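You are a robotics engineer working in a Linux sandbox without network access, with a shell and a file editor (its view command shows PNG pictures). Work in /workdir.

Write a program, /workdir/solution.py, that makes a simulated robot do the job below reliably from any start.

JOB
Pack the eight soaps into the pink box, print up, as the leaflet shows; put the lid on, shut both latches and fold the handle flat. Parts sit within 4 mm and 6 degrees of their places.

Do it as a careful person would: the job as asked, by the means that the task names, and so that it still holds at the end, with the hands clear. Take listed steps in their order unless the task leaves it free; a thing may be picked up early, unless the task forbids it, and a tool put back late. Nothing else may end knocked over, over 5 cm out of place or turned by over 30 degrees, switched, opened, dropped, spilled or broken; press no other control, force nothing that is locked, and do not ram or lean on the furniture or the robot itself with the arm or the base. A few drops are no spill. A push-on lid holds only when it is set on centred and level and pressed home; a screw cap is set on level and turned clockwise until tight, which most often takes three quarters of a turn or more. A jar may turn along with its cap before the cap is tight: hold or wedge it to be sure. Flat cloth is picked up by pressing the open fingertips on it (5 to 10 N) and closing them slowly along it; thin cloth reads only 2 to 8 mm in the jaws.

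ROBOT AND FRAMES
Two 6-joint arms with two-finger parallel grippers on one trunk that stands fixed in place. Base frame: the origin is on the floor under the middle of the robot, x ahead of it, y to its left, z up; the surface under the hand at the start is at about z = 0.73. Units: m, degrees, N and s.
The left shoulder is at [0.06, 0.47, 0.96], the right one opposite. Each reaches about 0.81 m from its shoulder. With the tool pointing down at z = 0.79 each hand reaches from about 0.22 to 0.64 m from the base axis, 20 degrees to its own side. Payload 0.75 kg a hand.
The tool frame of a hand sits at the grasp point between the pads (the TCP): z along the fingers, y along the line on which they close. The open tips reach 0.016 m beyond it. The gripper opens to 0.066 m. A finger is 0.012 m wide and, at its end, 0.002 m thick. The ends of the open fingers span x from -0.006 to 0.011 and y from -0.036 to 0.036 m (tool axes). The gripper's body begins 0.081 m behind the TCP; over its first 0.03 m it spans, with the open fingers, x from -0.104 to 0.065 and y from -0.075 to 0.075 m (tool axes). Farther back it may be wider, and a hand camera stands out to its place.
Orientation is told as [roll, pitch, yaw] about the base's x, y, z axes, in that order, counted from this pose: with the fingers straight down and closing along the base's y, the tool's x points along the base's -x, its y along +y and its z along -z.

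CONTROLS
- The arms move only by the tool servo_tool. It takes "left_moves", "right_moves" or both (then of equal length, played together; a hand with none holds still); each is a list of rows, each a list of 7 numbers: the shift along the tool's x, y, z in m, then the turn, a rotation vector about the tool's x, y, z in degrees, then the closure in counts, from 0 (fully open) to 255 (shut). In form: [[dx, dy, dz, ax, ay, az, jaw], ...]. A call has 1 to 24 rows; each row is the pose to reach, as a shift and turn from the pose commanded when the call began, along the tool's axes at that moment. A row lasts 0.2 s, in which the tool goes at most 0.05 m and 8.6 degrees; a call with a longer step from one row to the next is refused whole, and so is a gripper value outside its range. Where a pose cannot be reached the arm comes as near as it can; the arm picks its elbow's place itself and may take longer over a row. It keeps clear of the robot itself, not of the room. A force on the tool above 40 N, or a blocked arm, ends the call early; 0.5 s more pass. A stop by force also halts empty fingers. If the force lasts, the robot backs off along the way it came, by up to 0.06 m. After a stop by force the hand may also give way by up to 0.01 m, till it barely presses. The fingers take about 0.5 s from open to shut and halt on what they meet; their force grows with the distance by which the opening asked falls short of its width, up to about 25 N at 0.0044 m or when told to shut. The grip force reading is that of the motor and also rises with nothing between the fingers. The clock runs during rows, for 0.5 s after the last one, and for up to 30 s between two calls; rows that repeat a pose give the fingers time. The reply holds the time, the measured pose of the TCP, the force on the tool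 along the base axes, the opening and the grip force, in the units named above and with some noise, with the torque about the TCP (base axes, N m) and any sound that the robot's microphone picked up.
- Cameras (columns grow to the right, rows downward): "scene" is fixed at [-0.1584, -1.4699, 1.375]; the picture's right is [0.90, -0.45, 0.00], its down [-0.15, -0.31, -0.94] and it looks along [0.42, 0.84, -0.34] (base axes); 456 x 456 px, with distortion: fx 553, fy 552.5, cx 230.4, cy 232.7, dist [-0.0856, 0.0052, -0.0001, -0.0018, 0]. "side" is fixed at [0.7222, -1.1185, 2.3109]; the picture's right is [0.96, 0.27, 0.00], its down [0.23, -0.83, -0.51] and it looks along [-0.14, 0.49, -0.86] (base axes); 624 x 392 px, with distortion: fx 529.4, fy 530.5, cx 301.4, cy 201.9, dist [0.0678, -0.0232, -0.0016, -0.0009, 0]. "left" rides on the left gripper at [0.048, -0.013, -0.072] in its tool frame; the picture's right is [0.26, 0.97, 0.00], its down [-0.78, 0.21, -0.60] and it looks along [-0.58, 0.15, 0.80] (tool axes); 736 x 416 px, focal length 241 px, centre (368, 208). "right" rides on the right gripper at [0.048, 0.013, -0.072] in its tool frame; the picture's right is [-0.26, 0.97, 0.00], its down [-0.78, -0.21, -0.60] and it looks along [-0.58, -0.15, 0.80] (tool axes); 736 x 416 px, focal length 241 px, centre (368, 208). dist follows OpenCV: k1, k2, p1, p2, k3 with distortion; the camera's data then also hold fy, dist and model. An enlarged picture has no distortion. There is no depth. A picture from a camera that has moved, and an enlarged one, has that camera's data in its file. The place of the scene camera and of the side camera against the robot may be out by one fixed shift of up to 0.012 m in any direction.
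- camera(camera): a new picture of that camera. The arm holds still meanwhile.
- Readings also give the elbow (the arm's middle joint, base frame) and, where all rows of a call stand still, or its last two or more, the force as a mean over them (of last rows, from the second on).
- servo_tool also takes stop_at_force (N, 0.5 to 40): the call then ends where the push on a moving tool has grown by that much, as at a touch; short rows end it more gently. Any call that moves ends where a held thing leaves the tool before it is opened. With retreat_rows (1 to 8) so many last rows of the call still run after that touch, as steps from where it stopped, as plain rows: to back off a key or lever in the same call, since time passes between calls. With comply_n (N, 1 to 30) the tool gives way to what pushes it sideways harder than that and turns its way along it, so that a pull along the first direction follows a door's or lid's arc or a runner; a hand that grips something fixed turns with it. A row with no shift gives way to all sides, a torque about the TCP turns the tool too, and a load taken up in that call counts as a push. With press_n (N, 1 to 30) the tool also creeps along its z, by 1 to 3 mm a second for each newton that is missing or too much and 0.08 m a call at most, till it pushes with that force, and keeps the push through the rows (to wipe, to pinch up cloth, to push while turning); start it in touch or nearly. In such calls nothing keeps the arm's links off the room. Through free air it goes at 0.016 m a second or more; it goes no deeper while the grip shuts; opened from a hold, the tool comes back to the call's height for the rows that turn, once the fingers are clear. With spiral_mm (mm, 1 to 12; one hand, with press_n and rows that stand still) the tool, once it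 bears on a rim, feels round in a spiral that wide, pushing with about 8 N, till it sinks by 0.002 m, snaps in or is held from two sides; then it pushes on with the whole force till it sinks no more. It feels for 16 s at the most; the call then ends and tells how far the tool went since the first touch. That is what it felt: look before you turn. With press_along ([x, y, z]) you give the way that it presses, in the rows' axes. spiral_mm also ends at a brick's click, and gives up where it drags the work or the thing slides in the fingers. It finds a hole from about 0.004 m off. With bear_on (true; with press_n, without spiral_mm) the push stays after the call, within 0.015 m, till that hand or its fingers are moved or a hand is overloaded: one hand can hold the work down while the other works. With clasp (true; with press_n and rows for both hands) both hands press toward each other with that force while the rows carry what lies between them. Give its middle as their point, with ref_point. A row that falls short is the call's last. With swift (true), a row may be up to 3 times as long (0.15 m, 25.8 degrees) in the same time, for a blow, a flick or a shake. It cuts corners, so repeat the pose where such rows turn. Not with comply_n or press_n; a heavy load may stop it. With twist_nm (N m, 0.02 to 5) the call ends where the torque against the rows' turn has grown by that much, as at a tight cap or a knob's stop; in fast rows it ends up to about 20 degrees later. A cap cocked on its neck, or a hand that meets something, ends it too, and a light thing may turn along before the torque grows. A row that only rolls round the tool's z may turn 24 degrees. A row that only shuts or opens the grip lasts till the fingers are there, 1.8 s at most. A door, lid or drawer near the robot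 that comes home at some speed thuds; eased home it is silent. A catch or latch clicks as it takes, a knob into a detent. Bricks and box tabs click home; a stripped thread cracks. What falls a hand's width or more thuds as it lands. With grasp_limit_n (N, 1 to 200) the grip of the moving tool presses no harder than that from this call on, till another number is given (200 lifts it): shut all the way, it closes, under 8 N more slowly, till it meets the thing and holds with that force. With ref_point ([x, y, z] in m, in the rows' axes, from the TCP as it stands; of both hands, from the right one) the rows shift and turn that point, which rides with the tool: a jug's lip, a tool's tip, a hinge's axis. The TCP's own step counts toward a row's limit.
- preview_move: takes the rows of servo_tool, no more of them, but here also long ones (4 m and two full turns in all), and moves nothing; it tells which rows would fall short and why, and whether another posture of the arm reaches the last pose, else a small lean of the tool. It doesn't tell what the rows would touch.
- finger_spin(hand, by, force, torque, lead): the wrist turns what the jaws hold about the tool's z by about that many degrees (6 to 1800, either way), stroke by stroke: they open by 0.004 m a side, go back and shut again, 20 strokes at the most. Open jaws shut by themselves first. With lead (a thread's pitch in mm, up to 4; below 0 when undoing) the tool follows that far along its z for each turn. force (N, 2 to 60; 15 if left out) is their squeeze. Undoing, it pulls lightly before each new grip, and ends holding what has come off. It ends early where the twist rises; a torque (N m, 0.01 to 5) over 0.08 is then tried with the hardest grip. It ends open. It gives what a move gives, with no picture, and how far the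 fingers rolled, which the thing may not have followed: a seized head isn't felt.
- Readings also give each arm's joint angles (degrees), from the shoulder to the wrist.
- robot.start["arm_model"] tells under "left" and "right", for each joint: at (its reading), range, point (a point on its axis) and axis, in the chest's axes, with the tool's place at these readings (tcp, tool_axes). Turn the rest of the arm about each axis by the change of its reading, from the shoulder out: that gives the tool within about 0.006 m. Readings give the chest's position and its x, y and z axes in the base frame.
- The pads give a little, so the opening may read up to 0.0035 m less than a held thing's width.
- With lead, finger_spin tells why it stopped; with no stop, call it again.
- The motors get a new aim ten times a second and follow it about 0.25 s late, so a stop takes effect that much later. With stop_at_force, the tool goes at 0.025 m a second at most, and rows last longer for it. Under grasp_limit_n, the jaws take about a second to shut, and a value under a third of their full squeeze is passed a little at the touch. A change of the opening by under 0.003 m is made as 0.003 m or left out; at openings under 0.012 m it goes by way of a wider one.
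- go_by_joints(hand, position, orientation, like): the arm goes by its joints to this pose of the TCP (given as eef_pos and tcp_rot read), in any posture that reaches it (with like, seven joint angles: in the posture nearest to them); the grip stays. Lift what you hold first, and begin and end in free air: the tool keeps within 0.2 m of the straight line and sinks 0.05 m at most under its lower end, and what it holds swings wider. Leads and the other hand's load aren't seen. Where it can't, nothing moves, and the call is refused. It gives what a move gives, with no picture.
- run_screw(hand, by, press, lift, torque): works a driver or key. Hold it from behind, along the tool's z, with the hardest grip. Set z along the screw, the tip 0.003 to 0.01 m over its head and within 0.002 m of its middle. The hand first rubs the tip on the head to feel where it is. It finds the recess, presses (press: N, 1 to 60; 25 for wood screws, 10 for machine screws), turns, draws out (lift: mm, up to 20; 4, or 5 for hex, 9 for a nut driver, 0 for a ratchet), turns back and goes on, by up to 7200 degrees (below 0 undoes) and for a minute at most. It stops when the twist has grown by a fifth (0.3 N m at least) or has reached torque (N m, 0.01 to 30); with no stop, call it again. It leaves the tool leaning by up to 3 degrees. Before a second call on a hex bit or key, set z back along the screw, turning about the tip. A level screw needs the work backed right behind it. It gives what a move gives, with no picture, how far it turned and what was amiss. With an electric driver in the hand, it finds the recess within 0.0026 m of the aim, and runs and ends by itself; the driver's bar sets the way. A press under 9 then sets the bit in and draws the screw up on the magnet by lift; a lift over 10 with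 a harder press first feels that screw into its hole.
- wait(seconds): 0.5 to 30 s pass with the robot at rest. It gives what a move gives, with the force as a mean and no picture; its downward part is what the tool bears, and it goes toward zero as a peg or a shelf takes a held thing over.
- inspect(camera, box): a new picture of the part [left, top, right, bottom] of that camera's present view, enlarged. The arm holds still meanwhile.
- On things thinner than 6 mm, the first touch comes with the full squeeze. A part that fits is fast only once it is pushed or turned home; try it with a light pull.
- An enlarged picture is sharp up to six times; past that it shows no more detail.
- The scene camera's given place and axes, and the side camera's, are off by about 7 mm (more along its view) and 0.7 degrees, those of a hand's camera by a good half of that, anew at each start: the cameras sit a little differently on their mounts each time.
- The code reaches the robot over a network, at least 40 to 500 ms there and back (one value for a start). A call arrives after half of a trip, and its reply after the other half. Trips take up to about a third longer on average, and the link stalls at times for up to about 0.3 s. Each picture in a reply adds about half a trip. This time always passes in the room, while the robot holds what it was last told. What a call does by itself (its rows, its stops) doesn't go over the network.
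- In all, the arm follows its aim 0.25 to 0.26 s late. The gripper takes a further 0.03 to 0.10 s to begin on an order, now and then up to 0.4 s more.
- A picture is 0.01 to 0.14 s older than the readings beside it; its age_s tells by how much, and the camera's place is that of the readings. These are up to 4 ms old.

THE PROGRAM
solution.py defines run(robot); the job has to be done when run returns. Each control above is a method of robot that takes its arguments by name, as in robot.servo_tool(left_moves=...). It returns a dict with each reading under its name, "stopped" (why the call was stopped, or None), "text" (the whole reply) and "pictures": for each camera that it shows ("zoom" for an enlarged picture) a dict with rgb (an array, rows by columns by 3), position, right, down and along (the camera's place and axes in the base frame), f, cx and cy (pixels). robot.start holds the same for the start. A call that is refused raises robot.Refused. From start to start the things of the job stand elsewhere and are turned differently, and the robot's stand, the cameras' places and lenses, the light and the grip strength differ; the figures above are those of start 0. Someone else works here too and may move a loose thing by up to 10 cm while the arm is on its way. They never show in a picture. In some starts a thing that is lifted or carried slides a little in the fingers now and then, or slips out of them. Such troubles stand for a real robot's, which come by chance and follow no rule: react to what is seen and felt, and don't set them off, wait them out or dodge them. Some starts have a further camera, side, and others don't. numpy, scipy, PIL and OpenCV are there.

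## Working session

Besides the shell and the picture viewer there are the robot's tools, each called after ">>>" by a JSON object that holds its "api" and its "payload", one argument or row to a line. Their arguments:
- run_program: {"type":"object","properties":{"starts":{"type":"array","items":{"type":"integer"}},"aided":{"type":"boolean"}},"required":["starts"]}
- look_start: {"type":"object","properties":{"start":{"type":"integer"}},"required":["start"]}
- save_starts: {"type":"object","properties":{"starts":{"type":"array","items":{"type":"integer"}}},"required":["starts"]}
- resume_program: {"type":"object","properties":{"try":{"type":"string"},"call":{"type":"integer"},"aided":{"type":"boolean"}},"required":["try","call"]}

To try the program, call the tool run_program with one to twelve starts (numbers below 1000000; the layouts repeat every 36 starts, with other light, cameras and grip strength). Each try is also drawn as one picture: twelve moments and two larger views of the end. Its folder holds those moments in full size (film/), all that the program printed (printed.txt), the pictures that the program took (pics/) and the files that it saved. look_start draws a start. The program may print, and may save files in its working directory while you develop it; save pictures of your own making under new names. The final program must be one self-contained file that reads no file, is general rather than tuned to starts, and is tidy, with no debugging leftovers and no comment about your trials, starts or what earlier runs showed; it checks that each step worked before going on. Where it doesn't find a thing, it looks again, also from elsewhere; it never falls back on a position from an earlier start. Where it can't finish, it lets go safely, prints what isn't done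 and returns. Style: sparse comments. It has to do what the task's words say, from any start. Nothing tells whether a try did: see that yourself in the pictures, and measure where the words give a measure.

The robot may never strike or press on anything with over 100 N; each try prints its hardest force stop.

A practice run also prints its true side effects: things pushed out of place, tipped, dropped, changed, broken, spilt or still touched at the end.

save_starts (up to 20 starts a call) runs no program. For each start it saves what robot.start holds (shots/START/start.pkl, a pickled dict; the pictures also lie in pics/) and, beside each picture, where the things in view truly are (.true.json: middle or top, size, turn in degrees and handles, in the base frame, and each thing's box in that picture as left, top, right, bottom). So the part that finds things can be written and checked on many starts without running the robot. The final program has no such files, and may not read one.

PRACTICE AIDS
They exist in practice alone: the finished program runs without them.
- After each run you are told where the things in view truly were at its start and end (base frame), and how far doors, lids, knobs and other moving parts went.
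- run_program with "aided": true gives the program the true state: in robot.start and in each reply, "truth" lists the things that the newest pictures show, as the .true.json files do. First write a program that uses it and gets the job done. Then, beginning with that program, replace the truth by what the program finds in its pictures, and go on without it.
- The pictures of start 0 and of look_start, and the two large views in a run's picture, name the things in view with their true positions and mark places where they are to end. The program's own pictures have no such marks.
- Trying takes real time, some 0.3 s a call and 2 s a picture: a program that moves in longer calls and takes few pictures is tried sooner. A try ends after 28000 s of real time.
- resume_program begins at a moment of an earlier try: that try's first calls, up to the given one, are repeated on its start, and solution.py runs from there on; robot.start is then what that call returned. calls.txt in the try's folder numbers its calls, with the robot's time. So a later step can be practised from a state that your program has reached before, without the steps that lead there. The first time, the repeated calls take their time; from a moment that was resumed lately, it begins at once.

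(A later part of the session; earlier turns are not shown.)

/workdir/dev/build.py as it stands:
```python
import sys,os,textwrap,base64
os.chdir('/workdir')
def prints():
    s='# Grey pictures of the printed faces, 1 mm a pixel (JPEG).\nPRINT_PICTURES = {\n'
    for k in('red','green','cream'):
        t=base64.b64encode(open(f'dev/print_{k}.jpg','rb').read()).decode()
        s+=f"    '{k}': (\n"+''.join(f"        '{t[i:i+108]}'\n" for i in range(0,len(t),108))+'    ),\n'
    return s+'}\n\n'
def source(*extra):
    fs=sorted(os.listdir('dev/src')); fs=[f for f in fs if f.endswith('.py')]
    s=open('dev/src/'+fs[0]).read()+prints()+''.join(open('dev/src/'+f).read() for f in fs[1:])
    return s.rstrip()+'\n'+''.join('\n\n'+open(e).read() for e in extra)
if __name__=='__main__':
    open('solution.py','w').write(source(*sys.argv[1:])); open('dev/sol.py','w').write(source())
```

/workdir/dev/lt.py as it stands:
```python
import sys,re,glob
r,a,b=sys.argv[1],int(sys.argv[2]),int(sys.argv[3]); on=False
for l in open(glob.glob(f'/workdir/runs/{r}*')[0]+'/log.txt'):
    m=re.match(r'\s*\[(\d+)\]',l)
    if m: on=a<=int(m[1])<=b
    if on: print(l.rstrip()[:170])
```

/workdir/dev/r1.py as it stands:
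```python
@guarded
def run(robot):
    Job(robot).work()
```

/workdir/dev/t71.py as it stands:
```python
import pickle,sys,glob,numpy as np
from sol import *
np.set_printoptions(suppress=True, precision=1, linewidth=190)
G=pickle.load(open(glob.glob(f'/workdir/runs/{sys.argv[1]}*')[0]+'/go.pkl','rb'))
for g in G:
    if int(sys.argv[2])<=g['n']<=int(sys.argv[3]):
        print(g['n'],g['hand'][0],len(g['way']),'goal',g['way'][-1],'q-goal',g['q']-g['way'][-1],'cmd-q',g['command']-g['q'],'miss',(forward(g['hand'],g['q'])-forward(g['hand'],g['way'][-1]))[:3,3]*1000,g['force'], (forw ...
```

```bash
cd /workdir; cut -c1-150 runs/033_start222/log.txt
```

```text
regrip [14.   21.    0.03] 0.0029283104982899266
gap 0.0616 0.24
   [9] r sees   tip in red [-30.8  -0.4 -16.8] [ 11.5 -20.3 175.9]
placing [-3.  0.] 0.0043
   [18] r sees   tip in red [-30.7  -0.4 -16.1] [  9.  -18.7 177.3]
placing [-5.  0.] 0.0044
settled [-0.3 -0.   2.9] [ 2.1  1.5 -3. ]
   [20] r sees r0.82  
   [24] r sees b0.91 r0.90 l0.87 r0.95 g0.95  
PACKED 0 [0.6 0.5] -0.8 true (array([ 0.8,  0. , -0.5]), np.float64(-1.0))
move red carry left [0.274 0.213] [0.27 0.08] 90.0
   [27] l sees r0.95  
gap 0.0576 0.0
   [33] l sees   tip in red [ -0.7   0.1 -17.6] [   0.    -0.3 -179.9]
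   [36] l sees   tip in red [ -0.9   0.2 -17.6] [  -0.4   -0.6 -179.9]
   [44] r sees r0.95  
gap 0.0576 0.0
   [52] r sees   tip in red [ 15.6   0.1 -18.3] [  0.2 -14.1   0.3]
   [55] r sees   tip in red [ 15.6   0.1 -18.3] [  0.3 -14.1   0.3]
placing [-11.   0.] 0.0013
   [64] r sees   tip in red [ 15.6   0.2 -18.3] [  0.4 -14.1   0.4]
settled [-1.7  0.6  1.6] [ 0.   0.  -0.3]
   [71] r sees   tip in red [ 15.6   0.2 -18.3] [  0.5 -14.7   0.3]
settled [1.8 0.4 3. ] [-3.2 -2.2 -1.7]
   [76] r sees   tip in red [ 15.6   0.2 -18.3] [  0.4 -14.7   0.3]
settled [ 0.6 -0.7  3.7] [-0.8  0.9  0. ]
   [78] r sees r0.83  
   [81] r sees b0.87 r0.89 r0.90 r0.95 g0.95  
PACKED 1 [0.6 1. ] 0.9 true (array([ 1.4,  3. , -0.5]), np.float64(1.0))
```

```bash
cd /workdir; python dev/build.py dev/dbg.py dev/r1.py
```

```text
(no output)
```

>>> {"api": "run_program", "payload": {
  "starts": [235,237,238,239,240,241,242,243,245,246,247,249],
  "aided": true
}}

```text
start 235: the program ran to its end; ended at 1030 s after 644 calls; force stops 0; side effects: none; picture: runs/034_start235/film.png
truly, at the start (base frame, m): storage box middle [0.489, -0.207, 0.805], turned -104.0 degrees; soap pack middle [0.386, 0.242, 0.747], turned 79.0 degrees; soap pack middle [0.572, 0.084, 0.747], turned -100.0 degrees; soap pack middle [0.695, 0.169, 0.745], turned -75.0 degrees; soap pack middle [0.386, 0.064, 0.752], turned -86.0 degrees; soap pack middle [0.576, 0.225, 0.752], turned -78.0 degrees; soap pack middle [0.473, 0.059, 0.747], turned -95.0 degrees; soap pack middle [0.686, -0.326, 0.747], turned -89.0 degrees; soap pack middle [0.485, 0.214, 0.745], turned -94.0 degrees; soap box lid middle [0.62, -0.621, 0.741], turned 114.0 degrees; pink box left latch middle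 [0.526, -0.055, 0.841], turned to 168.0 degrees (shut 0.0, open 168.0); pink box right latch middle [0.452, -0.358, 0.841], turned to 168.0 degrees (shut 0.0, open 168.0)
truly, at the end (base frame, m): storage box middle [0.422, -0.263, 0.805], turned -82.0 degrees; soap pack middle [0.411, -0.191, 0.75], turned 10.0 degrees; soap pack middle [0.43, -0.333, 0.785], turned -172.0 degrees; soap pack middle [0.412, -0.193, 0.818], turned -172.0 degrees; soap pack middle [0.421, -0.263, 0.755], turned 8.0 degrees; soap pack middle [0.422, -0.263, 0.799], turned -172.0 degrees; soap pack middle [0.433, -0.334, 0.75], turned -171.0 degrees; soap pack middle [0.413, -0.193, 0.785], turned 8.0 degrees; soap pack middle [0.431, -0.333, 0.818], turned -172.0 degrees; soap box lid middle [0.42, -0.263, 0.88], turned 98.0 degrees; pink box right latch middle [0.444, -0.425, 0.87], turned to 0.0 degrees (shut 0.0, open 168.0); soap lid carry handle middle [0.445, -0.26, 0.887], turned to -0.0 degrees (shut 0.0, open 90.0)
truly, parts that move: pink box left latch turns from 0 (shut) to 168 (open) degrees: 168 at the start, -0 to 168 on the way, 0 at the end; pink box right latch turns from 0 (shut) to 168 (open) degrees: 168 at the start, 0 to 168 on the way, 0 at the end; soap lid carry handle turns from 0 (shut) to 90 (open) degrees: 90 at the start, -0 to 92 on the way, -0 at the end
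[104]regrip [ 0.    15.     0.015] 0.007447034445326933; [563][563] ! heard: click; [597][597] ! heard: click; [644]The box is packed and shut. wall 1207

start 237: the program ran to its end; ended at 218 s after 125 calls; force stops 0; side effects: tote pack is still touched; picture: runs/034_start237/film.png
truly, at the start (base frame, m): storage box middle [0.459, -0.231, 0.805], turned 161.0 degrees; soap pack middle [0.288, 0.239, 0.747], turned -120.0 degrees; soap pack middle [0.471, 0.041, 0.747], turned -89.0 degrees; soap pack middle [0.595, 0.173, 0.745], turned -62.0 degrees; soap pack middle [0.285, 0.05, 0.752], turned -87.0 degrees; soap pack middle [0.479, 0.213, 0.752], turned -91.0 degrees; soap pack middle [0.384, 0.024, 0.747], turned -81.0 degrees; soap pack middle [0.583, -0.043, 0.747], turned 0.0 degrees; soap pack middle [0.386, 0.19, 0.745], turned 90.0 degrees; soap box lid middle [0.539, -0.634, 0.741], turned -12.0 degrees; pink box right latch middle [0.312, -0.18, 0.841], turned to 168.0 degrees (shut 0.0, open 168.0)
truly, at the end (base frame, m): storage box middle [0.426, -0.263, 0.805], turned 98.0 degrees; soap pack middle [0.288, 0.239, 0.747], turned -120.0 degrees; soap pack middle [0.471, 0.041, 0.747], turned -89.0 degrees; soap pack middle [0.595, 0.173, 0.745], turned -62.0 degrees; soap pack middle [0.285, 0.05, 0.752], turned -87.0 degrees; soap pack middle [0.479, 0.213, 0.752], turned -91.0 degrees; soap pack middle [0.417, -0.193, 0.75], turned -170.0 degrees; soap pack middle [0.333, -0.492, 0.79], turned 91.0 degrees; soap pack middle [0.386, 0.19, 0.745], turned 90.0 degrees; soap box lid middle [0.539, -0.634, 0.741], turned -12.0 degrees; soap lid carry handle middle [0.539, -0.634, 0.773], turned to 90.0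 degrees (shut 0.0, open 90.0); pink box right latch middle [0.405, -0.109, 0.841], turned to 167.9 degrees (shut 0.0, open 168.0)
truly, parts that move: pink box right latch turns from 0 (shut) to 168 (open) degrees: 168 at the start, 167.9 to 168 on the way, 167.9 at the end; soap lid carry handle turns from 0 (shut) to 90 (open) degrees: 90 at the start, 90 to 90 on the way, 90 at the end; pink box left latch turns from 0 (shut) to 168 (open) degrees: 168 at the start, 168 to 168 on the way, 168 at the end
solution.py:991: RuntimeWarning: invalid value encountered in sqrt
  room = np.sqrt(0.595 ** 2 - wrist[2] ** 2)
[88]regrip [ 0.    15.     0.015] 0.005758761053108491; [125]
    ~~~~~~~~~~~~~^^^^^^^^^^^^^^^^^^^^^^^^^^^^
  File "solution.py", line 1589, in mind_box
    self.look_round(self.box, before[:2, 3], 1)
    ~~~~~~~~~~~~~~~^^^^^^^^^^^^^^^^^^^^^^^^^^^^
  File "solution.py", line 1516, in look_round
    self.take(hand).travel(T, self.layout())
    ~~~~~~~~~~~~~~~~~~~~~~^^^^^^^^^^^^^^^^^^
  File "solution.py", line 1002, in travel
    way = np.vstack([np.linspace(a, b, int(np.abs(b - a).max() / 2.5) + 2) for a, b in zip(corners, corners[1:])])
                                       ~~~^^^^^^^^^^^^^^^^^^^^^^^^^^^
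ValueError: cannot convert float NaN to integer wall 295

start 238: the program ran to its end; ended at 128 s after 69 calls; force stops 1, the hardest at 40 N; side effects: tote pack is still touched; picture: runs/034_start238/film.png
truly, at the start (base frame, m): storage box middle [0.468, -0.323, 0.805], turned 0.0 degrees; soap pack middle [0.334, 0.277, 0.747], turned 95.0 degrees; soap pack middle [0.311, 0.13, 0.747], turned 46.0 degrees; soap pack middle [0.576, 0.231, 0.745], turned -174.0 degrees; soap pack middle [0.354, -0.006, 0.752], turned -14.0 degrees; soap pack middle [0.466, 0.185, 0.752], turned -91.0 degrees; soap pack middle [0.343, -0.146, 0.747], turned -149.0 degrees; soap pack middle [0.564, 0.108, 0.747], turned -91.0 degrees; soap pack middle [0.579, -0.109, 0.745], turned 8.0 degrees; soap box lid middle [0.452, -0.622, 0.741], turned 7.0 degrees; pink box left latch middle [0.312, -0.324, 0.841], turned to 168.0 degrees (shut 0.0, open 168.0)
truly, at the end (base frame, m): storage box middle [0.508, -0.304, 0.805], turned -22.0 degrees; soap pack middle [0.334, 0.277, 0.747], turned 95.0 degrees; soap pack middle [0.311, 0.13, 0.747], turned 46.0 degrees; soap pack middle [0.576, 0.231, 0.745], turned -174.0 degrees; soap pack middle [0.354, -0.006, 0.752], turned -14.0 degrees; soap pack middle [0.466, 0.185, 0.752], turned -91.0 degrees; soap pack middle [0.341, -0.147, 0.783], turned -149.0 degrees; soap pack middle [0.564, 0.108, 0.747], turned -91.0 degrees; soap pack middle [0.579, -0.109, 0.745], turned 8.0 degrees; soap box lid middle [0.452, -0.622, 0.741], turned 7.0 degrees; pink box left latch middle [0.363, -0.246, 0.841], turned to 168.0 degrees (shut 0.0, open 168.0)
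truly, parts that move: pink box left latch turns from 0 (shut) to 168 (open) degrees: 168 at the start, 168 to 168 on the way, 168 at the end; soap lid carry handle turns from 0 (shut) to 90 (open) degrees: 90 at the start, 90 to 90 on the way, 90 at the end
solution.py:991: RuntimeWarning: invalid value encountered in sqrt
  room = np.sqrt(0.595 ** 2 - wrist[2] ** 2)
[40][40] ! stopped in row 3 (right hand): force on tool passed its limit at 40 N (readings are from after stop); commanded pose is now measured one; [40]right arm was stopped; [44]box has been moved; [46]box lies elsewhere; [69]
    ~~~~~~~~~~~~~^^^^^^^^^^^^^^^^^^^^^^^^^^^^
  File "solution.py", line 1589, in mind_box
    self.look_round(self.box, before[:2, 3], 1)
    ~~~~~~~~~~~~~~~^^^^^^^^^^^^^^^^^^^^^^^^^^^^
  File "solution.py", line 1516, in look_round
    self.take(hand).travel(T, self.layout())
    ~~~~~~~~~~~~~~~~~~~~~~^^^^^^^^^^^^^^^^^^
  File "solution.py", line 1002, in travel
    way = np.vstack([np.linspace(a, b, int(np.abs(b - a).max() / 2.5) + 2) for a, b in zip(corners, corners[1:])])
                                       ~~~^^^^^^^^^^^^^^^^^^^^^^^^^^^
ValueError: cannot convert float NaN to integer wall 227

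start 239: the program ran to its end; ended at 941 s after 539 calls; force stops 0; side effects: none; picture: runs/034_start239/film.png
truly, at the start (base frame, m): storage box middle [0.444, -0.248, 0.805], turned 81.0 degrees; soap pack middle [0.353, 0.242, 0.747], turned 100.0 degrees; soap pack middle [0.572, 0.023, 0.747], turned -41.0 degrees; soap pack middle [0.63, 0.168, 0.745], turned -95.0 degrees; soap pack middle [0.327, 0.03, 0.752], turned -89.0 degrees; soap pack middle [0.525, 0.197, 0.752], turned -89.0 degrees; soap pack middle [0.44, 0.004, 0.747], turned -92.0 degrees; soap pack middle [0.643, -0.161, 0.747], turned 98.0 degrees; soap pack middle [0.436, 0.155, 0.745], turned -91.0 degrees; soap box lid middle [0.67, -0.545, 0.741], turned 1.0 degrees; pink box left latch middle [0.42, -0.402, 0.841], turned to 168.0 degrees (shut 0.0, open 168.0)
truly, at the end (base frame, m): storage box middle [0.407, -0.283, 0.805], turned 99.0 degrees; soap pack middle [0.398, -0.214, 0.75], turned -171.0 degrees; soap pack middle [0.418, -0.353, 0.785], turned -172.0 degrees; soap pack middle [0.397, -0.213, 0.818], turned -172.0 degrees; soap pack middle [0.407, -0.284, 0.755], turned -172.0 degrees; soap pack middle [0.407, -0.284, 0.799], turned 9.0 degrees; soap pack middle [0.418, -0.353, 0.75], turned -172.0 degrees; soap pack middle [0.396, -0.214, 0.785], turned -172.0 degrees; soap pack middle [0.418, -0.351, 0.818], turned 9.0 degrees; soap box lid middle [0.408, -0.284, 0.88], turned 98.0 degrees; pink box left latch middle [0.432, -0.445, 0.87], turned to 0.0 degrees (shut 0.0, open 168.0); soap lid carry handle middle [0.433, -0.28, 0.887], turned to -0.0 degrees (shut 0.0, open 90.0)
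truly, parts that move: pink box left latch turns from 0 (shut) to 168 (open) degrees: 168 at the start, 0 to 168 on the way, 0 at the end; soap lid carry handle turns from 0 (shut) to 90 (open) degrees: 90 at the start, -0 to 92 on the way, -0 at the end; pink box right latch turns from 0 (shut) to 168 (open) degrees: 168 at the start, -0 to 168 on the way, 0 at the end
[84]regrip [ 0.   15.    0.02] 0.008609533811056752; [313]cream soap lies elsewhere; [465][465] ! heard: click; [503][503] ! heard: click; [539]The box is packed and shut. wall 1166

start 240: the program ran to its end; ended at 953 s after 554 calls; force stops 0; side effects: none; picture: runs/034_start240/film.png
truly, at the start (base frame, m): storage box middle [0.527, -0.218, 0.805], turned 96.0 degrees; soap pack middle [0.334, 0.265, 0.747], turned -77.0 degrees; soap pack middle [0.465, 0.058, 0.747], turned -91.0 degrees; soap pack middle [0.563, 0.251, 0.745], turned -82.0 degrees; soap pack middle [0.318, -0.149, 0.752], turned 11.0 degrees; soap pack middle [0.446, 0.233, 0.752], turned -110.0 degrees; soap pack middle [0.385, 0.042, 0.747], turned -86.0 degrees; soap pack middle [0.566, 0.04, 0.747], turned -84.0 degrees; soap pack middle [0.295, 0.036, 0.745], turned 101.0 degrees; soap box lid middle [0.44, -0.6, 0.741], turned -151.0 degrees; pink box left latch middle [0.544, -0.373, 0.841], turned to 168.0 degrees (shut 0.0, open 168.0)
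truly, at the end (base frame, m): storage box middle [0.49, -0.219, 0.805], turned 90.0 degrees; soap pack middle [0.489, -0.148, 0.785], turned 180.0 degrees; soap pack middle [0.49, -0.292, 0.75], turned 179.0 degrees; soap pack middle [0.491, -0.29, 0.818], turned 0.0 degrees; soap pack middle [0.49, -0.22, 0.799], turned 180.0 degrees; soap pack middle [0.489, -0.219, 0.755], turned 0.0 degrees; soap pack middle [0.492, -0.148, 0.75], turned -180.0 degrees; soap pack middle [0.489, -0.291, 0.785], turned 180.0 degrees; soap pack middle [0.491, -0.149, 0.818], turned -180.0 degrees; soap box lid middle [0.488, -0.22, 0.88], turned 90.0 degrees; pink box left latch middle [0.489, -0.382, 0.87], turned to 0.0 degrees (shut 0.0, open 168.0); soap lid carry handle middle [0.513, -0.22, 0.887], turned to -0.0 degrees (shut 0.0, open 90.0)
truly, parts that move: pink box left latch turns from 0 (shut) to 168 (open) degrees: 168 at the start, -0 to 168 on the way, 0 at the end; soap lid carry handle turns from 0 (shut) to 90 (open) degrees: 90 at the start, -0 to 90 on the way, -0 at the end; pink box right latch turns from 0 (shut) to 168 (open) degrees: 168 at the start, -0 to 168 on the way, 0 at the end
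[72]regrip [ 0.    15.     0.015] 0.005881560184338358; [478][478] ! heard: click; [516][516] ! heard: click; [554]The box is packed and shut. wall 1098

start 241: the program ran to its end; ended at 1063 s after 600 calls; force stops 0; side effects: none; picture: runs/034_start241/film.png
truly, at the start (base frame, m): storage box middle [0.448, -0.143, 0.805], turned -87.0 degrees; soap pack middle [0.284, 0.295, 0.747], turned -93.0 degrees; soap pack middle [0.626, -0.173, 0.747], turned -108.0 degrees; soap pack middle [0.587, 0.29, 0.745], turned 93.0 degrees; soap pack middle [0.281, -0.032, 0.752], turned -80.0 degrees; soap pack middle [0.483, 0.37, 0.752], turned 91.0 degrees; soap pack middle [0.384, 0.108, 0.747], turned -103.0 degrees; soap pack middle [0.551, 0.153, 0.747], turned 165.0 degrees; soap pack middle [0.364, 0.288, 0.745], turned -87.0 degrees; soap box lid middle [0.494, -0.556, 0.741], turned 24.0 degrees; pink box left latch middle [0.441, 0.013, 0.841], turned to 168.0 degrees (shut 0.0, open 168.0); pink box right latch middle [0.455, -0.298, 0.841], turned to 168.0 degrees (shut 0.0, open 168.0)
truly, at the end (base frame, m): storage box middle [0.441, -0.254, 0.805], turned 100.0 degrees; soap pack middle [0.454, -0.322, 0.785], turned 11.0 degrees; soap pack middle [0.429, -0.185, 0.785], turned 10.0 degrees; soap pack middle [0.429, -0.185, 0.818], turned 11.0 degrees; soap pack middle [0.441, -0.253, 0.755], turned -169.0 degrees; soap pack middle [0.441, -0.254, 0.799], turned 11.0 degrees; soap pack middle [0.453, -0.324, 0.75], turned -169.0 degrees; soap pack middle [0.429, -0.184, 0.75], turned 10.0 degrees; soap pack middle [0.454, -0.323, 0.818], turned 11.0 degrees; soap box lid middle [0.442, -0.253, 0.88], turned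 -80.0 degrees; pink box left latch middle [0.47, -0.414, 0.87], turned to 0.0 degrees (shut 0.0, open 168.0); soap lid carry handle middle [0.417, -0.258, 0.887], turned to -0.0 degrees (shut 0.0, open 90.0)
truly, parts that move: pink box left latch turns from 0 (shut) to 168 (open) degrees: 168 at the start, -0 to 168 on the way, 0 at the end; pink box right latch turns from 0 (shut) to 168 (open) degrees: 168 at the start, 0 to 168 on the way, 0 at the end; soap lid carry handle turns from 0 (shut) to 90 (open) degrees: 90 at the start, -0 to 92 on the way, -0 at the end
[98]regrip [ 0.    15.     0.015] 0.006864346012187189; [161]regrip [12.   18.    0.02] 0.0022121219765818545; [504][504] ! heard: click; [536][536] ! heard: click; [600]The box is packed and shut. wall 1244

start 242: the program ran to its end; ended at 342 s after 170 calls; force stops 0; side effects: tote pack is still touched; picture: runs/034_start242/film.png
truly, at the start (base frame, m): storage box middle [0.563, -0.29, 0.805], turned -7.0 degrees; soap pack middle [0.276, 0.189, 0.747], turned -87.0 degrees; soap pack middle [0.485, -0.074, 0.747], turned 100.0 degrees; soap pack middle [0.58, 0.186, 0.745], turned -117.0 degrees; soap pack middle [0.311, -0.275, 0.752], turned 136.0 degrees; soap pack middle [0.432, 0.105, 0.752], turned -75.0 degrees; soap pack middle [0.345, -0.045, 0.747], turned -7.0 degrees; soap pack middle [0.588, 0.012, 0.747], turned 107.0 degrees; soap pack middle [0.371, 0.257, 0.745], turned 71.0 degrees; soap box lid middle [0.477, -0.641, 0.741], turned -38.0 degrees; pink box left latch middle [0.409, -0.27, 0.841], turned to 168.0 degrees (shut 0.0, open 168.0); soap lid carry handle middle [0.477, -0.641, 0.773], turned to 90.0 degrees (shut 0.0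, open 90.0)
truly, at the end (base frame, m): storage box middle [0.494, -0.26, 0.805], turned -82.0 degrees; soap pack middle [0.276, 0.189, 0.747], turned -87.0 degrees; soap pack middle [0.506, -0.332, 0.75], turned 6.0 degrees; soap pack middle [0.58, 0.186, 0.745], turned -117.0 degrees; soap pack middle [0.308, -0.276, 0.789], turned 136.0 degrees; soap pack middle [0.432, 0.105, 0.752], turned -75.0 degrees; soap pack middle [0.485, -0.191, 0.75], turned 8.0 degrees; soap pack middle [0.588, 0.012, 0.747], turned 107.0 degrees; soap pack middle [0.371, 0.257, 0.745], turned 71.0 degrees; soap box lid middle [0.477, -0.641, 0.741], turned -38.0 degrees; pink box left latch middle [0.472, -0.106, 0.841], turned to 167.9 degrees (shut 0.0, open 168.0); pink box right latch middle [0.517, -0.414, 0.841], turned to 167.9 degrees (shut 0.0, open 168.0); soap lid carry handle middle [0.477, -0.641, 0.773], turned to 90.0 degrees (shut 0.0, open 90.0)
truly, parts that move: pink box left latch turns from 0 (shut) to 168 (open) degrees: 168 at the start, 167.9 to 168 on the way, 167.9 at the end; soap lid carry handle turns from 0 (shut) to 90 (open) degrees: 90 at the start, 90 to 90 on the way, 90 at the end; pink box right latch turns from 0 (shut) to 168 (open) degrees: 167.9 at the start, 167.9 to 167.9 on the way, 167.9 at the end
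solution.py:991: RuntimeWarning: invalid value encountered in sqrt
  room = np.sqrt(0.595 ** 2 - wrist[2] ** 2)
[122]regrip [ 0.    15.     0.015] 0.00499569970959271; [170]
    ~~~~~~~~~~~~~^^^^^^^^^^^^^^^^^^^^^^^^^^^^
  File "solution.py", line 1589, in mind_box
    self.look_round(self.box, before[:2, 3], 1)
    ~~~~~~~~~~~~~~~^^^^^^^^^^^^^^^^^^^^^^^^^^^^
  File "solution.py", line 1516, in look_round
    self.take(hand).travel(T, self.layout())
    ~~~~~~~~~~~~~~~~~~~~~~^^^^^^^^^^^^^^^^^^
  File "solution.py", line 1002, in travel
    way = np.vstack([np.linspace(a, b, int(np.abs(b - a).max() / 2.5) + 2) for a, b in zip(corners, corners[1:])])
                                       ~~~^^^^^^^^^^^^^^^^^^^^^^^^^^^
ValueError: cannot convert float NaN to integer wall 456

start 243: the program ran to its end; ended at 1263 s after 769 calls; force stops 1, the hardest at 40 N; side effects: none; picture: runs/034_start243/film.png
truly, at the start (base frame, m): storage box middle [0.391, -0.15, 0.805], turned -83.0 degrees; soap pack middle [0.291, 0.281, 0.747], turned -89.0 degrees; soap pack middle [0.478, 0.119, 0.747], turned -89.0 degrees; soap pack middle [0.583, 0.252, 0.745], turned -79.0 degrees; soap pack middle [0.291, 0.112, 0.752], turned -92.0 degrees; soap pack middle [0.479, 0.286, 0.752], turned -85.0 degrees; soap pack middle [0.586, 0.057, 0.747], turned -72.0 degrees; soap pack middle [0.596, -0.166, 0.747], turned 115.0 degrees; soap pack middle [0.381, 0.29, 0.745], turned -82.0 degrees; soap box lid middle [0.58, -0.54, 0.741], turned 91.0 degrees; pink box left latch middle [0.373, 0.005, 0.841], turned to 168.0 degrees (shut 0.0, open 168.0); pink box right latch middle [0.409, -0.305, 0.841], turned to 168.0 degrees (shut 0.0, open 168.0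)
truly, at the end (base frame, m): storage box middle [0.388, -0.237, 0.805], turned -79.0 degrees; soap pack middle [0.376, -0.167, 0.75], turned -170.0 degrees; soap pack middle [0.4, -0.307, 0.75], turned 10.0 degrees; soap pack middle [0.401, -0.306, 0.818], turned 11.0 degrees; soap pack middle [0.388, -0.237, 0.755], turned -168.0 degrees; soap pack middle [0.387, -0.237, 0.799], turned 11.0 degrees; soap pack middle [0.376, -0.167, 0.785], turned 11.0 degrees; soap pack middle [0.4, -0.306, 0.785], turned -170.0 degrees; soap pack middle [0.377, -0.168, 0.818], turned 11.0 degrees; soap box lid middle [0.388, -0.237, 0.88], turned -79.0 degrees; pink box right latch middle [0.417, -0.398, 0.87], turned to 0.0 degrees (shut 0.0, open 168.0); soap lid carry handle middle [0.364, -0.241, 0.887], turned to -0.0 degrees (shut 0.0, open 90.0)
truly, parts that move: pink box left latch turns from 0 (shut) to 168 (open) degrees: 168 at the start, -0 to 168 on the way, 0 at the end; pink box right latch turns from 0 (shut) to 168 (open) degrees: 168 at the start, 0 to 168 on the way, 0 at the end; soap lid carry handle turns from 0 (shut) to 90 (open) degrees: 90 at the start, -0 to 91.1 on the way, -0 at the end
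[33]box lies elsewhere; [62][62] ! stopped in row 1 (left hand): force on tool passed its limit at 40 N (readings are from after stop); commanded pose is now measured one; [62]left arm was stopped; [105]regrip [ 0.    15.     0.015] 0.008443730294951796; [130]regrip [12.   18.    0.02] 0.0026041991126888042; [155]red soap lies elsewhere; [161]red soap lies elsewhere; [239]green soap lies elsewhere; [270]red soap lies elsewhere; [384]green soap lies elsewhere; [408]green soap lies elsewhere; [442]cream soap lies elsewhere; [524]cream soap lies elsewhere; [549]cream soap lies elsewhere; [656][656] ! heard: click; [672]box is not where it was; [687]box is not where it was; [727][727] ! heard: click; [769]The box is packed and shut. wall 1638

start 245: the program ran to its end; ended at 1006 s after 562 calls; force stops 0; side effects: none; picture: runs/034_start245/film.png
truly, at the start (base frame, m): storage box middle [0.484, -0.253, 0.805], turned 166.0 degrees; soap pack middle [0.296, 0.254, 0.747], turned -93.0 degrees; soap pack middle [0.468, 0.022, 0.747], turned -92.0 degrees; soap pack middle [0.594, 0.188, 0.745], turned -87.0 degrees; soap pack middle [0.272, 0.041, 0.752], turned -93.0 degrees; soap pack middle [0.48, 0.191, 0.752], turned -85.0 degrees; soap pack middle [0.363, 0.049, 0.747], turned -78.0 degrees; soap pack middle [0.563, 0.047, 0.747], turned -74.0 degrees; soap pack middle [0.388, 0.217, 0.745], turned -79.0 degrees; soap box lid middle [0.445, -0.557, 0.741], turned 19.0 degrees; pink box right latch middle [0.333, -0.214, 0.841], turned to 168.0 degrees (shut 0.0, open 168.0)
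truly, at the end (base frame, m): storage box middle [0.412, -0.264, 0.805], turned 99.0 degrees; soap pack middle [0.422, -0.334, 0.75], turned 9.0 degrees; soap pack middle [0.402, -0.195, 0.785], turned -172.0 degrees; soap pack middle [0.423, -0.332, 0.818], turned -171.0 degrees; soap pack middle [0.412, -0.263, 0.755], turned -171.0 degrees; soap pack middle [0.411, -0.264, 0.799], turned 9.0 degrees; soap pack middle [0.403, -0.194, 0.75], turned -171.0 degrees; soap pack middle [0.422, -0.333, 0.785], turned -171.0 degrees; soap pack middle [0.402, -0.195, 0.818], turned 9.0 degrees; soap box lid middle [0.412, -0.265, 0.88], turned -81.0 degrees; pink box left latch middle [0.437, -0.426, 0.87], turned to 0.0 degrees (shut 0.0, open 168.0); soap lid carry handle middle [0.388, -0.27, 0.887], turned to -0.0 degrees (shut 0.0, open 90.0)
truly, parts that move: pink box right latch turns from 0 (shut) to 168 (open) degrees: 168 at the start, 0 to 168 on the way, 0 at the end; soap lid carry handle turns from 0 (shut) to 90 (open) degrees: 90 at the start, -0 to 92 on the way, -0 at the end; pink box left latch turns from 0 (shut) to 168 (open) degrees: 168 at the start, -0 to 168 on the way, 0 at the end
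[69]regrip [ 0.    15.     0.015] 0.006465041494762042; [404]regrip [0. 0. 0.] 0.006902383282050514; [481][481] ! heard: click; [513][513] ! heard: click; [562]The box is packed and shut. wall 1210

start 246: the program ran to its end; ended at 1008 s after 675 calls; force stops 0; side effects: none; picture: runs/034_start246/film.png
truly, at the start (base frame, m): storage box middle [0.426, -0.258, 0.805], turned -87.0 degrees; soap pack middle [0.295, 0.207, 0.747], turned -104.0 degrees; soap pack middle [0.487, 0.003, 0.747], turned -91.0 degrees; soap pack middle [0.56, 0.28, 0.745], turned 100.0 degrees; soap pack middle [0.278, 0.018, 0.752], turned -86.0 degrees; soap pack middle [0.466, 0.182, 0.752], turned 91.0 degrees; soap pack middle [0.363, -0.007, 0.747], turned -84.0 degrees; soap pack middle [0.595, -0.055, 0.747], turned -106.0 degrees; soap pack middle [0.384, 0.158, 0.745], turned -91.0 degrees; soap box lid middle [0.425, -0.579, 0.741], turned 8.0 degrees; pink box left latch middle [0.419, -0.103, 0.841], turned to 168.0 degrees (shut 0.0, open 168.0); pink box right latch middle [0.433, -0.414, 0.841], turned to 168.0 degrees (shut 0.0, open 168.0)
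truly, at the end (base frame, m): storage box middle [0.426, -0.258, 0.805], turned -87.0 degrees; soap pack middle [0.423, -0.187, 0.75], turned -179.0 degrees; soap pack middle [0.429, -0.328, 0.785], turned -177.0 degrees; soap pack middle [0.56, 0.28, 0.745], turned 100.0 degrees; soap pack middle [0.425, -0.259, 0.755], turned -176.0 degrees; soap pack middle [0.466, 0.182, 0.752], turned 91.0 degrees; soap pack middle [0.428, -0.329, 0.75], turned -177.0 degrees; soap pack middle [0.564, -0.045, 0.759], turned -111.0 degrees; soap pack middle [0.384, 0.158, 0.745], turned -91.0 degrees; soap box lid middle [0.425, -0.579, 0.741], turned 8.0 degrees; pink box right latch middle [0.433, -0.414, 0.841], turned to 168.0 degrees (shut 0.0, open 168.0); soap lid carry handle middle [0.425, -0.579, 0.773], turned to 90.0 degrees (shut 0.0, open 90.0)
truly, parts that move: pink box left latch turns from 0 (shut) to 168 (open) degrees: 168 at the start, 168 to 168 on the way, 168 at the end; pink box right latch turns from 0 (shut) to 168 (open) degrees: 168 at the start, 168 to 168 on the way, 168 at the end; soap lid carry handle turns from 0 (shut) to 90 (open) degrees: 90 at the start, 90 to 90 on the way, 90 at the end
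[70]regrip [ 0.   15.    0.02] 0.0065260857758282775; [225]red soap is not where it was; [276]not found: red soap; [326]not found: red soap; [375]not found: red soap; [424]not found: red soap; [476]not found: red soap; [525]not found: red soap; [574]not found: red soap; [622]not found: red soap; [673]not found: red soap; [675]Not done: packing soaps, putting lid on, seating lid, shutting latches, folding handle wall 1260

start 247: the program ran to its end; ended at 1061 s after 654 calls; force stops 0; side effects: none; picture: runs/034_start247/film.png
truly, at the start (base frame, m): storage box middle [0.51, -0.192, 0.805], turned 179.0 degrees; soap pack middle [0.329, 0.337, 0.747], turned -91.0 degrees; soap pack middle [0.523, 0.161, 0.747], turned -88.0 degrees; soap pack middle [0.637, 0.394, 0.745], turned 85.0 degrees; soap pack middle [0.324, 0.15, 0.752], turned -86.0 degrees; soap pack middle [0.469, 0.32, 0.752], turned -74.0 degrees; soap pack middle [0.432, 0.167, 0.747], turned -82.0 degrees; soap pack middle [0.641, 0.063, 0.747], turned -64.0 degrees; soap pack middle [0.5, 0.016, 0.745], turned 26.0 degrees; soap box lid middle [0.492, -0.525, 0.741], turned -73.0 degrees; pink box right latch middle [0.354, -0.19, 0.841], turned to 168.0 degrees (shut 0.0, open 168.0)
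truly, at the end (base frame, m): storage box middle [0.434, -0.259, 0.805], turned 97.0 degrees; soap pack middle [0.425, -0.191, 0.785], turned 8.0 degrees; soap pack middle [0.443, -0.33, 0.75], turned -174.0 degrees; soap pack middle [0.426, -0.189, 0.818], turned -173.0 degrees; soap pack middle [0.434, -0.26, 0.755], turned 7.0 degrees; soap pack middle [0.433, -0.259, 0.799], turned 8.0 degrees; soap pack middle [0.427, -0.191, 0.75], turned -173.0 degrees; soap pack middle [0.443, -0.329, 0.785], turned -173.0 degrees; soap pack middle [0.443, -0.329, 0.818], turned -172.0 degrees; soap box lid middle [0.434, -0.259, 0.88], turned -83.0 degrees; pink box left latch middle [0.454, -0.421, 0.87], turned to 0.0 degrees (shut 0.0, open 168.0); soap lid carry handle middle [0.409, -0.262, 0.887], turned to -0.0 degrees (shut 0.0, open 90.0)
truly, parts that move: pink box right latch turns from 0 (shut) to 168 (open) degrees: 168 at the start, -0 to 168 on the way, 0 at the end; soap lid carry handle turns from 0 (shut) to 90 (open) degrees: 90 at the start, -0 to 90.1 on the way, -0 at the end; pink box left latch turns from 0 (shut) to 168 (open) degrees: 167.9 at the start, -0 to 168 on the way, 0 at the end
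[40]cream soap is not where it was; [128]regrip [ 0.    15.     0.015] 0.005208035145356865; [545][545] ! heard: click; [587]a latch has not shut; [617][617] ! heard: click; [654]The box is packed and shut. wall 1327

start 249: the program ran to its end; ended at 1095 s after 614 calls; force stops 0; side effects: none; picture: runs/034_start249/film.png
truly, at the start (base frame, m): storage box middle [0.562, -0.321, 0.805], turned 167.0 degrees; soap pack middle [0.278, 0.106, 0.747], turned -76.0 degrees; soap pack middle [0.474, -0.108, 0.747], turned -91.0 degrees; soap pack middle [0.579, 0.101, 0.745], turned 87.0 degrees; soap pack middle [0.324, -0.038, 0.752], turned 134.0 degrees; soap pack middle [0.469, 0.191, 0.752], turned -86.0 degrees; soap pack middle [0.295, -0.311, 0.747], turned -77.0 degrees; soap pack middle [0.557, -0.066, 0.747], turned -86.0 degrees; soap pack middle [0.37, 0.2, 0.745], turned -88.0 degrees; soap box lid middle [0.474, -0.691, 0.741], turned 147.0 degrees; pink box right latch middle [0.411, -0.286, 0.841], turned to 168.0 degrees (shut 0.0, open 168.0); pink box left latch middle [0.714, -0.356, 0.841], turned to 168.0 degrees (shut 0.0, open 168.0)
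truly, at the end (base frame, m): storage box middle [0.432, -0.29, 0.805], turned -90.0 degrees; soap pack middle [0.431, -0.362, 0.75], turned 179.0 degrees; soap pack middle [0.431, -0.362, 0.818], turned 1.0 degrees; soap pack middle [0.431, -0.29, 0.755], turned 0.0 degrees; soap pack middle [0.432, -0.289, 0.799], turned 0.0 degrees; soap pack middle [0.432, -0.218, 0.75], turned -180.0 degrees; soap pack middle [0.431, -0.361, 0.785], turned 179.0 degrees; soap pack middle [0.432, -0.219, 0.818], turned 0.0 degrees; soap box lid middle [0.433, -0.289, 0.88], turned 90.0 degrees; pink box right latch middle [0.431, -0.453, 0.87], turned to 0.0 degrees (shut 0.0, open 168.0); soap lid carry handle middle [0.458, -0.289, 0.887], turned to -0.0 degrees (shut 0.0, open 90.0)
truly, parts that move: pink box right latch turns from 0 (shut) to 168 (open) degrees: 168 at the start, 0 to 168 on the way, 0 at the end; pink box left latch turns from 0 (shut) to 168 (open) degrees: 168 at the start, -0 to 168 on the way, 0 at the end; soap lid carry handle turns from 0 (shut) to 90 (open) degrees: 90 at the start, -0 to 92 on the way, -0 at the end
[140]regrip [ 0.    15.     0.015] 0.004076699434356207; [190]green soap lies elsewhere; [497][497] ! heard: click; [533]a latch has not shut; [567][567] ! heard: click; [614]The box is packed and shut. wall 1299
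```

```bash
cd /workdir/dev; python lt.py 034_start246 196 240 | cut -c1-150; echo; python lt.py 034_start238 26 69 | cut -c1-150 | head -24; python t71.py 034_start238 28 47
```

```text
   [197] r sees b0.84 c0.92  tip in red [  1.1   0.  -17.4] [  0.   -0.4 179.8]
placing [6. 0.] 0.0054
   [201] r sees   tip in red [  0.8   0.  -17.6] [  0.2  -0.8 180. ]
settled [-0.   0.5  1.8] [ 0.2  0.9 -0.7]
   [203] r sees r0.88
   [206] r sees b0.93 r0.86 r0.84 g0.86
PACKED 3 [ 0.9 -1.1] 0.5 true (array([ 0.7, -0.9, -0.5]), np.float64(0.0))
-- checkpoint 206 cpu 53 wall 479
move red drag left [ 0.6   -0.048] [ 0.4   -0.003] -105.0
   [210] l sees r0.96
pressing [-3.3  1.   0.2] [ 8.6 -7.1 24.9] [-41.  15.  40.  -9.  19.  90.] [-0.2 -4.1  2.4  0.   1.8 -0.2]
dragging [-52.8  21.9 -34.5] [ 9.9 -7.2  4.5]
   [219] l sees
   [221] l sees
   [223] l sees  lost:r
   [225] l sees  lost:r
Setback: the red soap is not where it was
   [227] l sees  lost:r
   [229] l sees  lost:r
   [231] l sees  lost:r
   [234] r sees c0.95 lost:r
   [237] l sees b1.00 lost:r
   [239] l sees c0.96 g0.93 lost:r

   [26] l sees r0.82 r0.87 g0.90 c0.84 r0.84
   [28] l sees r0.86 c0.90
-- checkpoint 28 cpu 6 wall 58
move red drag right [ 0.35  -0.137] [ 0.305 -0.092] -148.0
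   [32] r sees b0.98 l0.97
   [35] r sees r0.93
   [38] r sees r0.94
   [40] ! stopped in row 3 (right hand): the force on the tool passed its limit at 40 N (the readings are from after the stop); the commanded pose is 
Setback: the right arm was stopped
move red carry right [ 0.345 -0.129] [ 0.31 -0.11] 0.0
   [44] r sees b0.74 l0.97
Setback: the box has been moved
move box slide right [ 0.445 -0.253] [ 0.44 -0.32] 98.0
   [46] r sees b1.00
Setback: the box lies elsewhere
move box slide right [ 0.523 -0.244] [ 0.523 -0.289] -21.0
   [48] r sees b1.00 l0.96
   [60] r sees b0.83 c0.86
move red carry right [ 0.344 -0.13 ] [ 0.31 -0.11] 90.0
   [62] r sees r0.89
gap 0.0576 0.0
   [69] r sees   tip in red [ 10.1  -0.3 -13.5] [ -0.4 -39.5 179.7]
~~~~~~~~~~~~~~~~~~~~~~~~~~~~~~~~~~^^^^^^
  File "solution.py", line 1688, in carry
29 l 1 goal [-15.4 100.1 104.1   2.7  84.1  -4. ] q-goal [ 1.1  0.6  0.1 -0.9 -0.   1.3] cmd-q [-1.1  0.3 -0.2  1.   0.6 -1.2] miss [-1.   1.9  2.1] [ 3.1 -0.5  1. ] [ 304.  414. 1042.]
30 r 1 goal [ 20.3  64.2  47.3  -2.9 108.   -4. ] q-goal [ 0.3 -0.6 -0.3 -0.1  0.2  0.5] cmd-q [ 0.2 -0.5 -0.2 -0.1  0.2  0.1] miss [ 1.   2.1 -2.9] [-4.8 -2.4 -3.9] [ 455. -333. 1120.]
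33 r 2 goal [48.1 41.  71.8 -2.5 75.5 -4.2] q-goal [ 0.1 -0.4 -0.4 -0.3  0.5 -0.1] cmd-q [ 0.1 -0.3  1.1  0.3 -0.8  0.3] miss [ 0.2 -0.1 -0.6] [1.7 0.  3.2] [ 355. -154.  814.]
36 r 1 goal [49.3 40.4 70.8 -2.6 76.2 -3.6] q-goal [ 0.2 -0.4 -0.5 -0.5 -0.1  0.4] cmd-q [ 0.   0.   0.6  0.4 -0.9 -0.1] miss [ 1.6  2.2 -1. ] [-2.4 -4.4  0.9] [ 352. -143.  814.]
39 r 1 goal [49.4 38.  71.1 -2.6 73.5 -3.5] q-goal [ 0.4  1.7 -0.3 -0.5 -0.2  0.5] cmd-q [-0.6 -1.7  1.3  0.8 -0.5 -0.8] miss [ 3.6  6.7 13.9] [-1.5  2.7 19.1] [ 353. -139.  806.]
41 r 3 goal [50.4 48.9 63.2 -3.4 88.  -3. ] q-goal [-0.2  0.2  1.2  0.1 -0.6 -0.2] cmd-q [ 0.2  1.7 -0.7  0.1  0.4  0. ] miss [-1.6 -3.2 -4.2] [ 0.7  0.1 -2.4] [ 354. -135.  917.]
43 r 1 goal [ 20.   64.4  47.8  -2.8 107.4  -4.2] q-goal [ 0.1 -0.5  1.2  0.2 -0.4 -0.1] cmd-q [-0.2  2.4 -0.7  0.1  0.2 -0.1] miss [-0.1  1.3 -9.9] [ 0.9  0.5 -2.4] [ 455. -335. 1112.]
45 r 1 goal [17.5 66.3 89.5 -2.6 67.5 10.9] q-goal [-0.1 -0.2 -0.3  0.1 -0.1 -0.4] cmd-q [-0.1  2.4  0.3 -0.  -0.3  0.4] miss [1.6 0.4 0.1] [ 4.2  1.2 -0.1] [ 442. -359.  922.]
47 r 1 goal [15.5 51.4 65.9 -2.6 76.7  8.3] q-goal [-0.   0.4  1.   0.3 -0.5 -0. ] cmd-q [-0.1  0.1 -1.2 -0.1  0.7  0.1] miss [-2.7  0.1 -1.4] [-5.1  0.4 -0.9] [ 520. -351.  923.]
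```

```bash
cd /workdir/dev; python lt.py 034_start243 0 165 | cut -c1-130
```

```text
   [8] r sees b0.93 l0.97 r0.89 g0.93
   [10] r sees b0.98 l0.94 r0.93 r0.96
   [13] r sees b0.97 r0.93 r0.92 r0.93 c0.93
   [15] r sees l1.00
   [23] l sees b0.69 r0.92 r0.87 c0.96
   [25] l sees b0.98 r0.86 r0.85 g0.96 lost:c
   [27] l sees r0.87 r0.81 g0.87 r0.89 g0.87 c0.94 c0.90
   [29] l sees r0.86 r0.85 c0.95
-- checkpoint 29 cpu 10 wall 85
move box slide right [ 0.374 -0.134] [ 0.4  -0.24] -82.0
   [33] r sees b1.00
Setback: the box lies elsewhere
move box slide right [ 0.404 -0.146] [ 0.4  -0.24] -82.0
   [36] r sees b1.00
   [44] r sees b0.93 r0.89
move red carry left [0.273 0.295] [0.29 0.  ] 0.0
   [47] l sees  lost:r
   [49] l sees c0.93 r0.84
   [51] l sees  lost:r
   [53] l sees c0.94 r0.91
gap 0.0574 0.0
   [58] l sees   tip in red [ -3.2  -0.1 -28.6] [-0.7  0.1 -0.8]
   [60] l sees   tip in red [ -3.3   0.1 -28.7] [-0.2  0.2 -0.7]
   [62] ! stopped in row 1 (left hand): the force on the tool passed its limit at 40 N (the readings are from after the stop); the
Setback: the left arm was stopped
   [65] l sees   tip in red [ -3.4  -0.  -32.9] [-2.1 -0.5 -0.6]
   [68] l sees   tip in red [ -3.5  -0.1 -32.8] [-2.3 -0.3 -0.6]
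   [75] r sees b0.91 l0.98
   [78] r sees r0.97
   [81] r sees r0.96
gap 0.0574 0.0
   [89] r sees   tip in red [-18.7   0.2 -16.2] [   0.3  -16.9 -179.6]
   [92] r sees b0.80 r0.89  tip in red [-17.8   0.1 -16.2] [   0.2  -15.2 -179.8]
placing [0. 0.] 0.0058
   [99] r sees   tip in red [-17.9   0.2 -16.2] [   0.1  -15.4 -179.8]
settled [0.1 0.7 3.3] [0.8 0.3 0.4]
   [101] r sees r0.88
   [105] r sees b0.92 r0.89 r0.90
PACKED 0 [  4.  -71.1] 0.1 true (array([  3.9, -71.8,  -0.5]), np.float64(-1.0))
-- checkpoint 105 cpu 43 wall 305
regrip [ 0.    15.     0.015] 0.008443730294951796
gap 0.0574 0.0
   [117] r sees   tip in red [-15.6   0.1  -7.6] [   0.1  -15.1 -179.9]
placing [-11.   0.] 0.005
   [125] r sees   tip in red [-15.7   0.1  -7.6] [   0.1  -15.1 -179.9]
settled [0.6 0.4 3.6] [-2.1 -2.5 -1.2]
   [127] r sees r0.88
   [130] r sees b0.91 r0.87 r0.89
PACKED 0 [3.2 1. ] 1.0 true (array([ 3.7,  0.6, -0.5]), np.float64(0.0))
-- checkpoint 130 cpu 44 wall 338
regrip [12.   18.    0.02] 0.0026041991126888042
gap 0.0601 0.21
   [137] r sees   tip in red [-19.4  -0.5 -16.6] [ 12.1 -17.9 176.8]
placing [0. 0.] 0.0008
   [145] r sees   tip in red [-19.4  -0.5 -16.5] [ 12.1 -18.2 176.7]
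settled [-0.8  0.8  1. ] [ 0.5 -0.4  0.7]
   [147] r sees r0.86
   [150] r sees b0.92 r0.86 r0.89
PACKED 0 [0.7 0.4] -0.3 true (array([ 1.6,  0. , -0.5]), np.float64(-1.0))
-- checkpoint 150 cpu 45 wall 364
move red carry left [0.445 0.146] [0.35 0.04] 60.0
   [153] l sees  lost:r
   [155] l sees r0.88 r0.71
Setback: the red soap lies elsewhere
   [158] r sees b0.92 r0.88 l0.98
   [161] r sees r0.96
Setback: the red soap lies elsewhere
move red carry left [0.445 0.125] [0.35 0.04] 60.0
   [165] l sees r0.95
gap 0.0574 0.0
```

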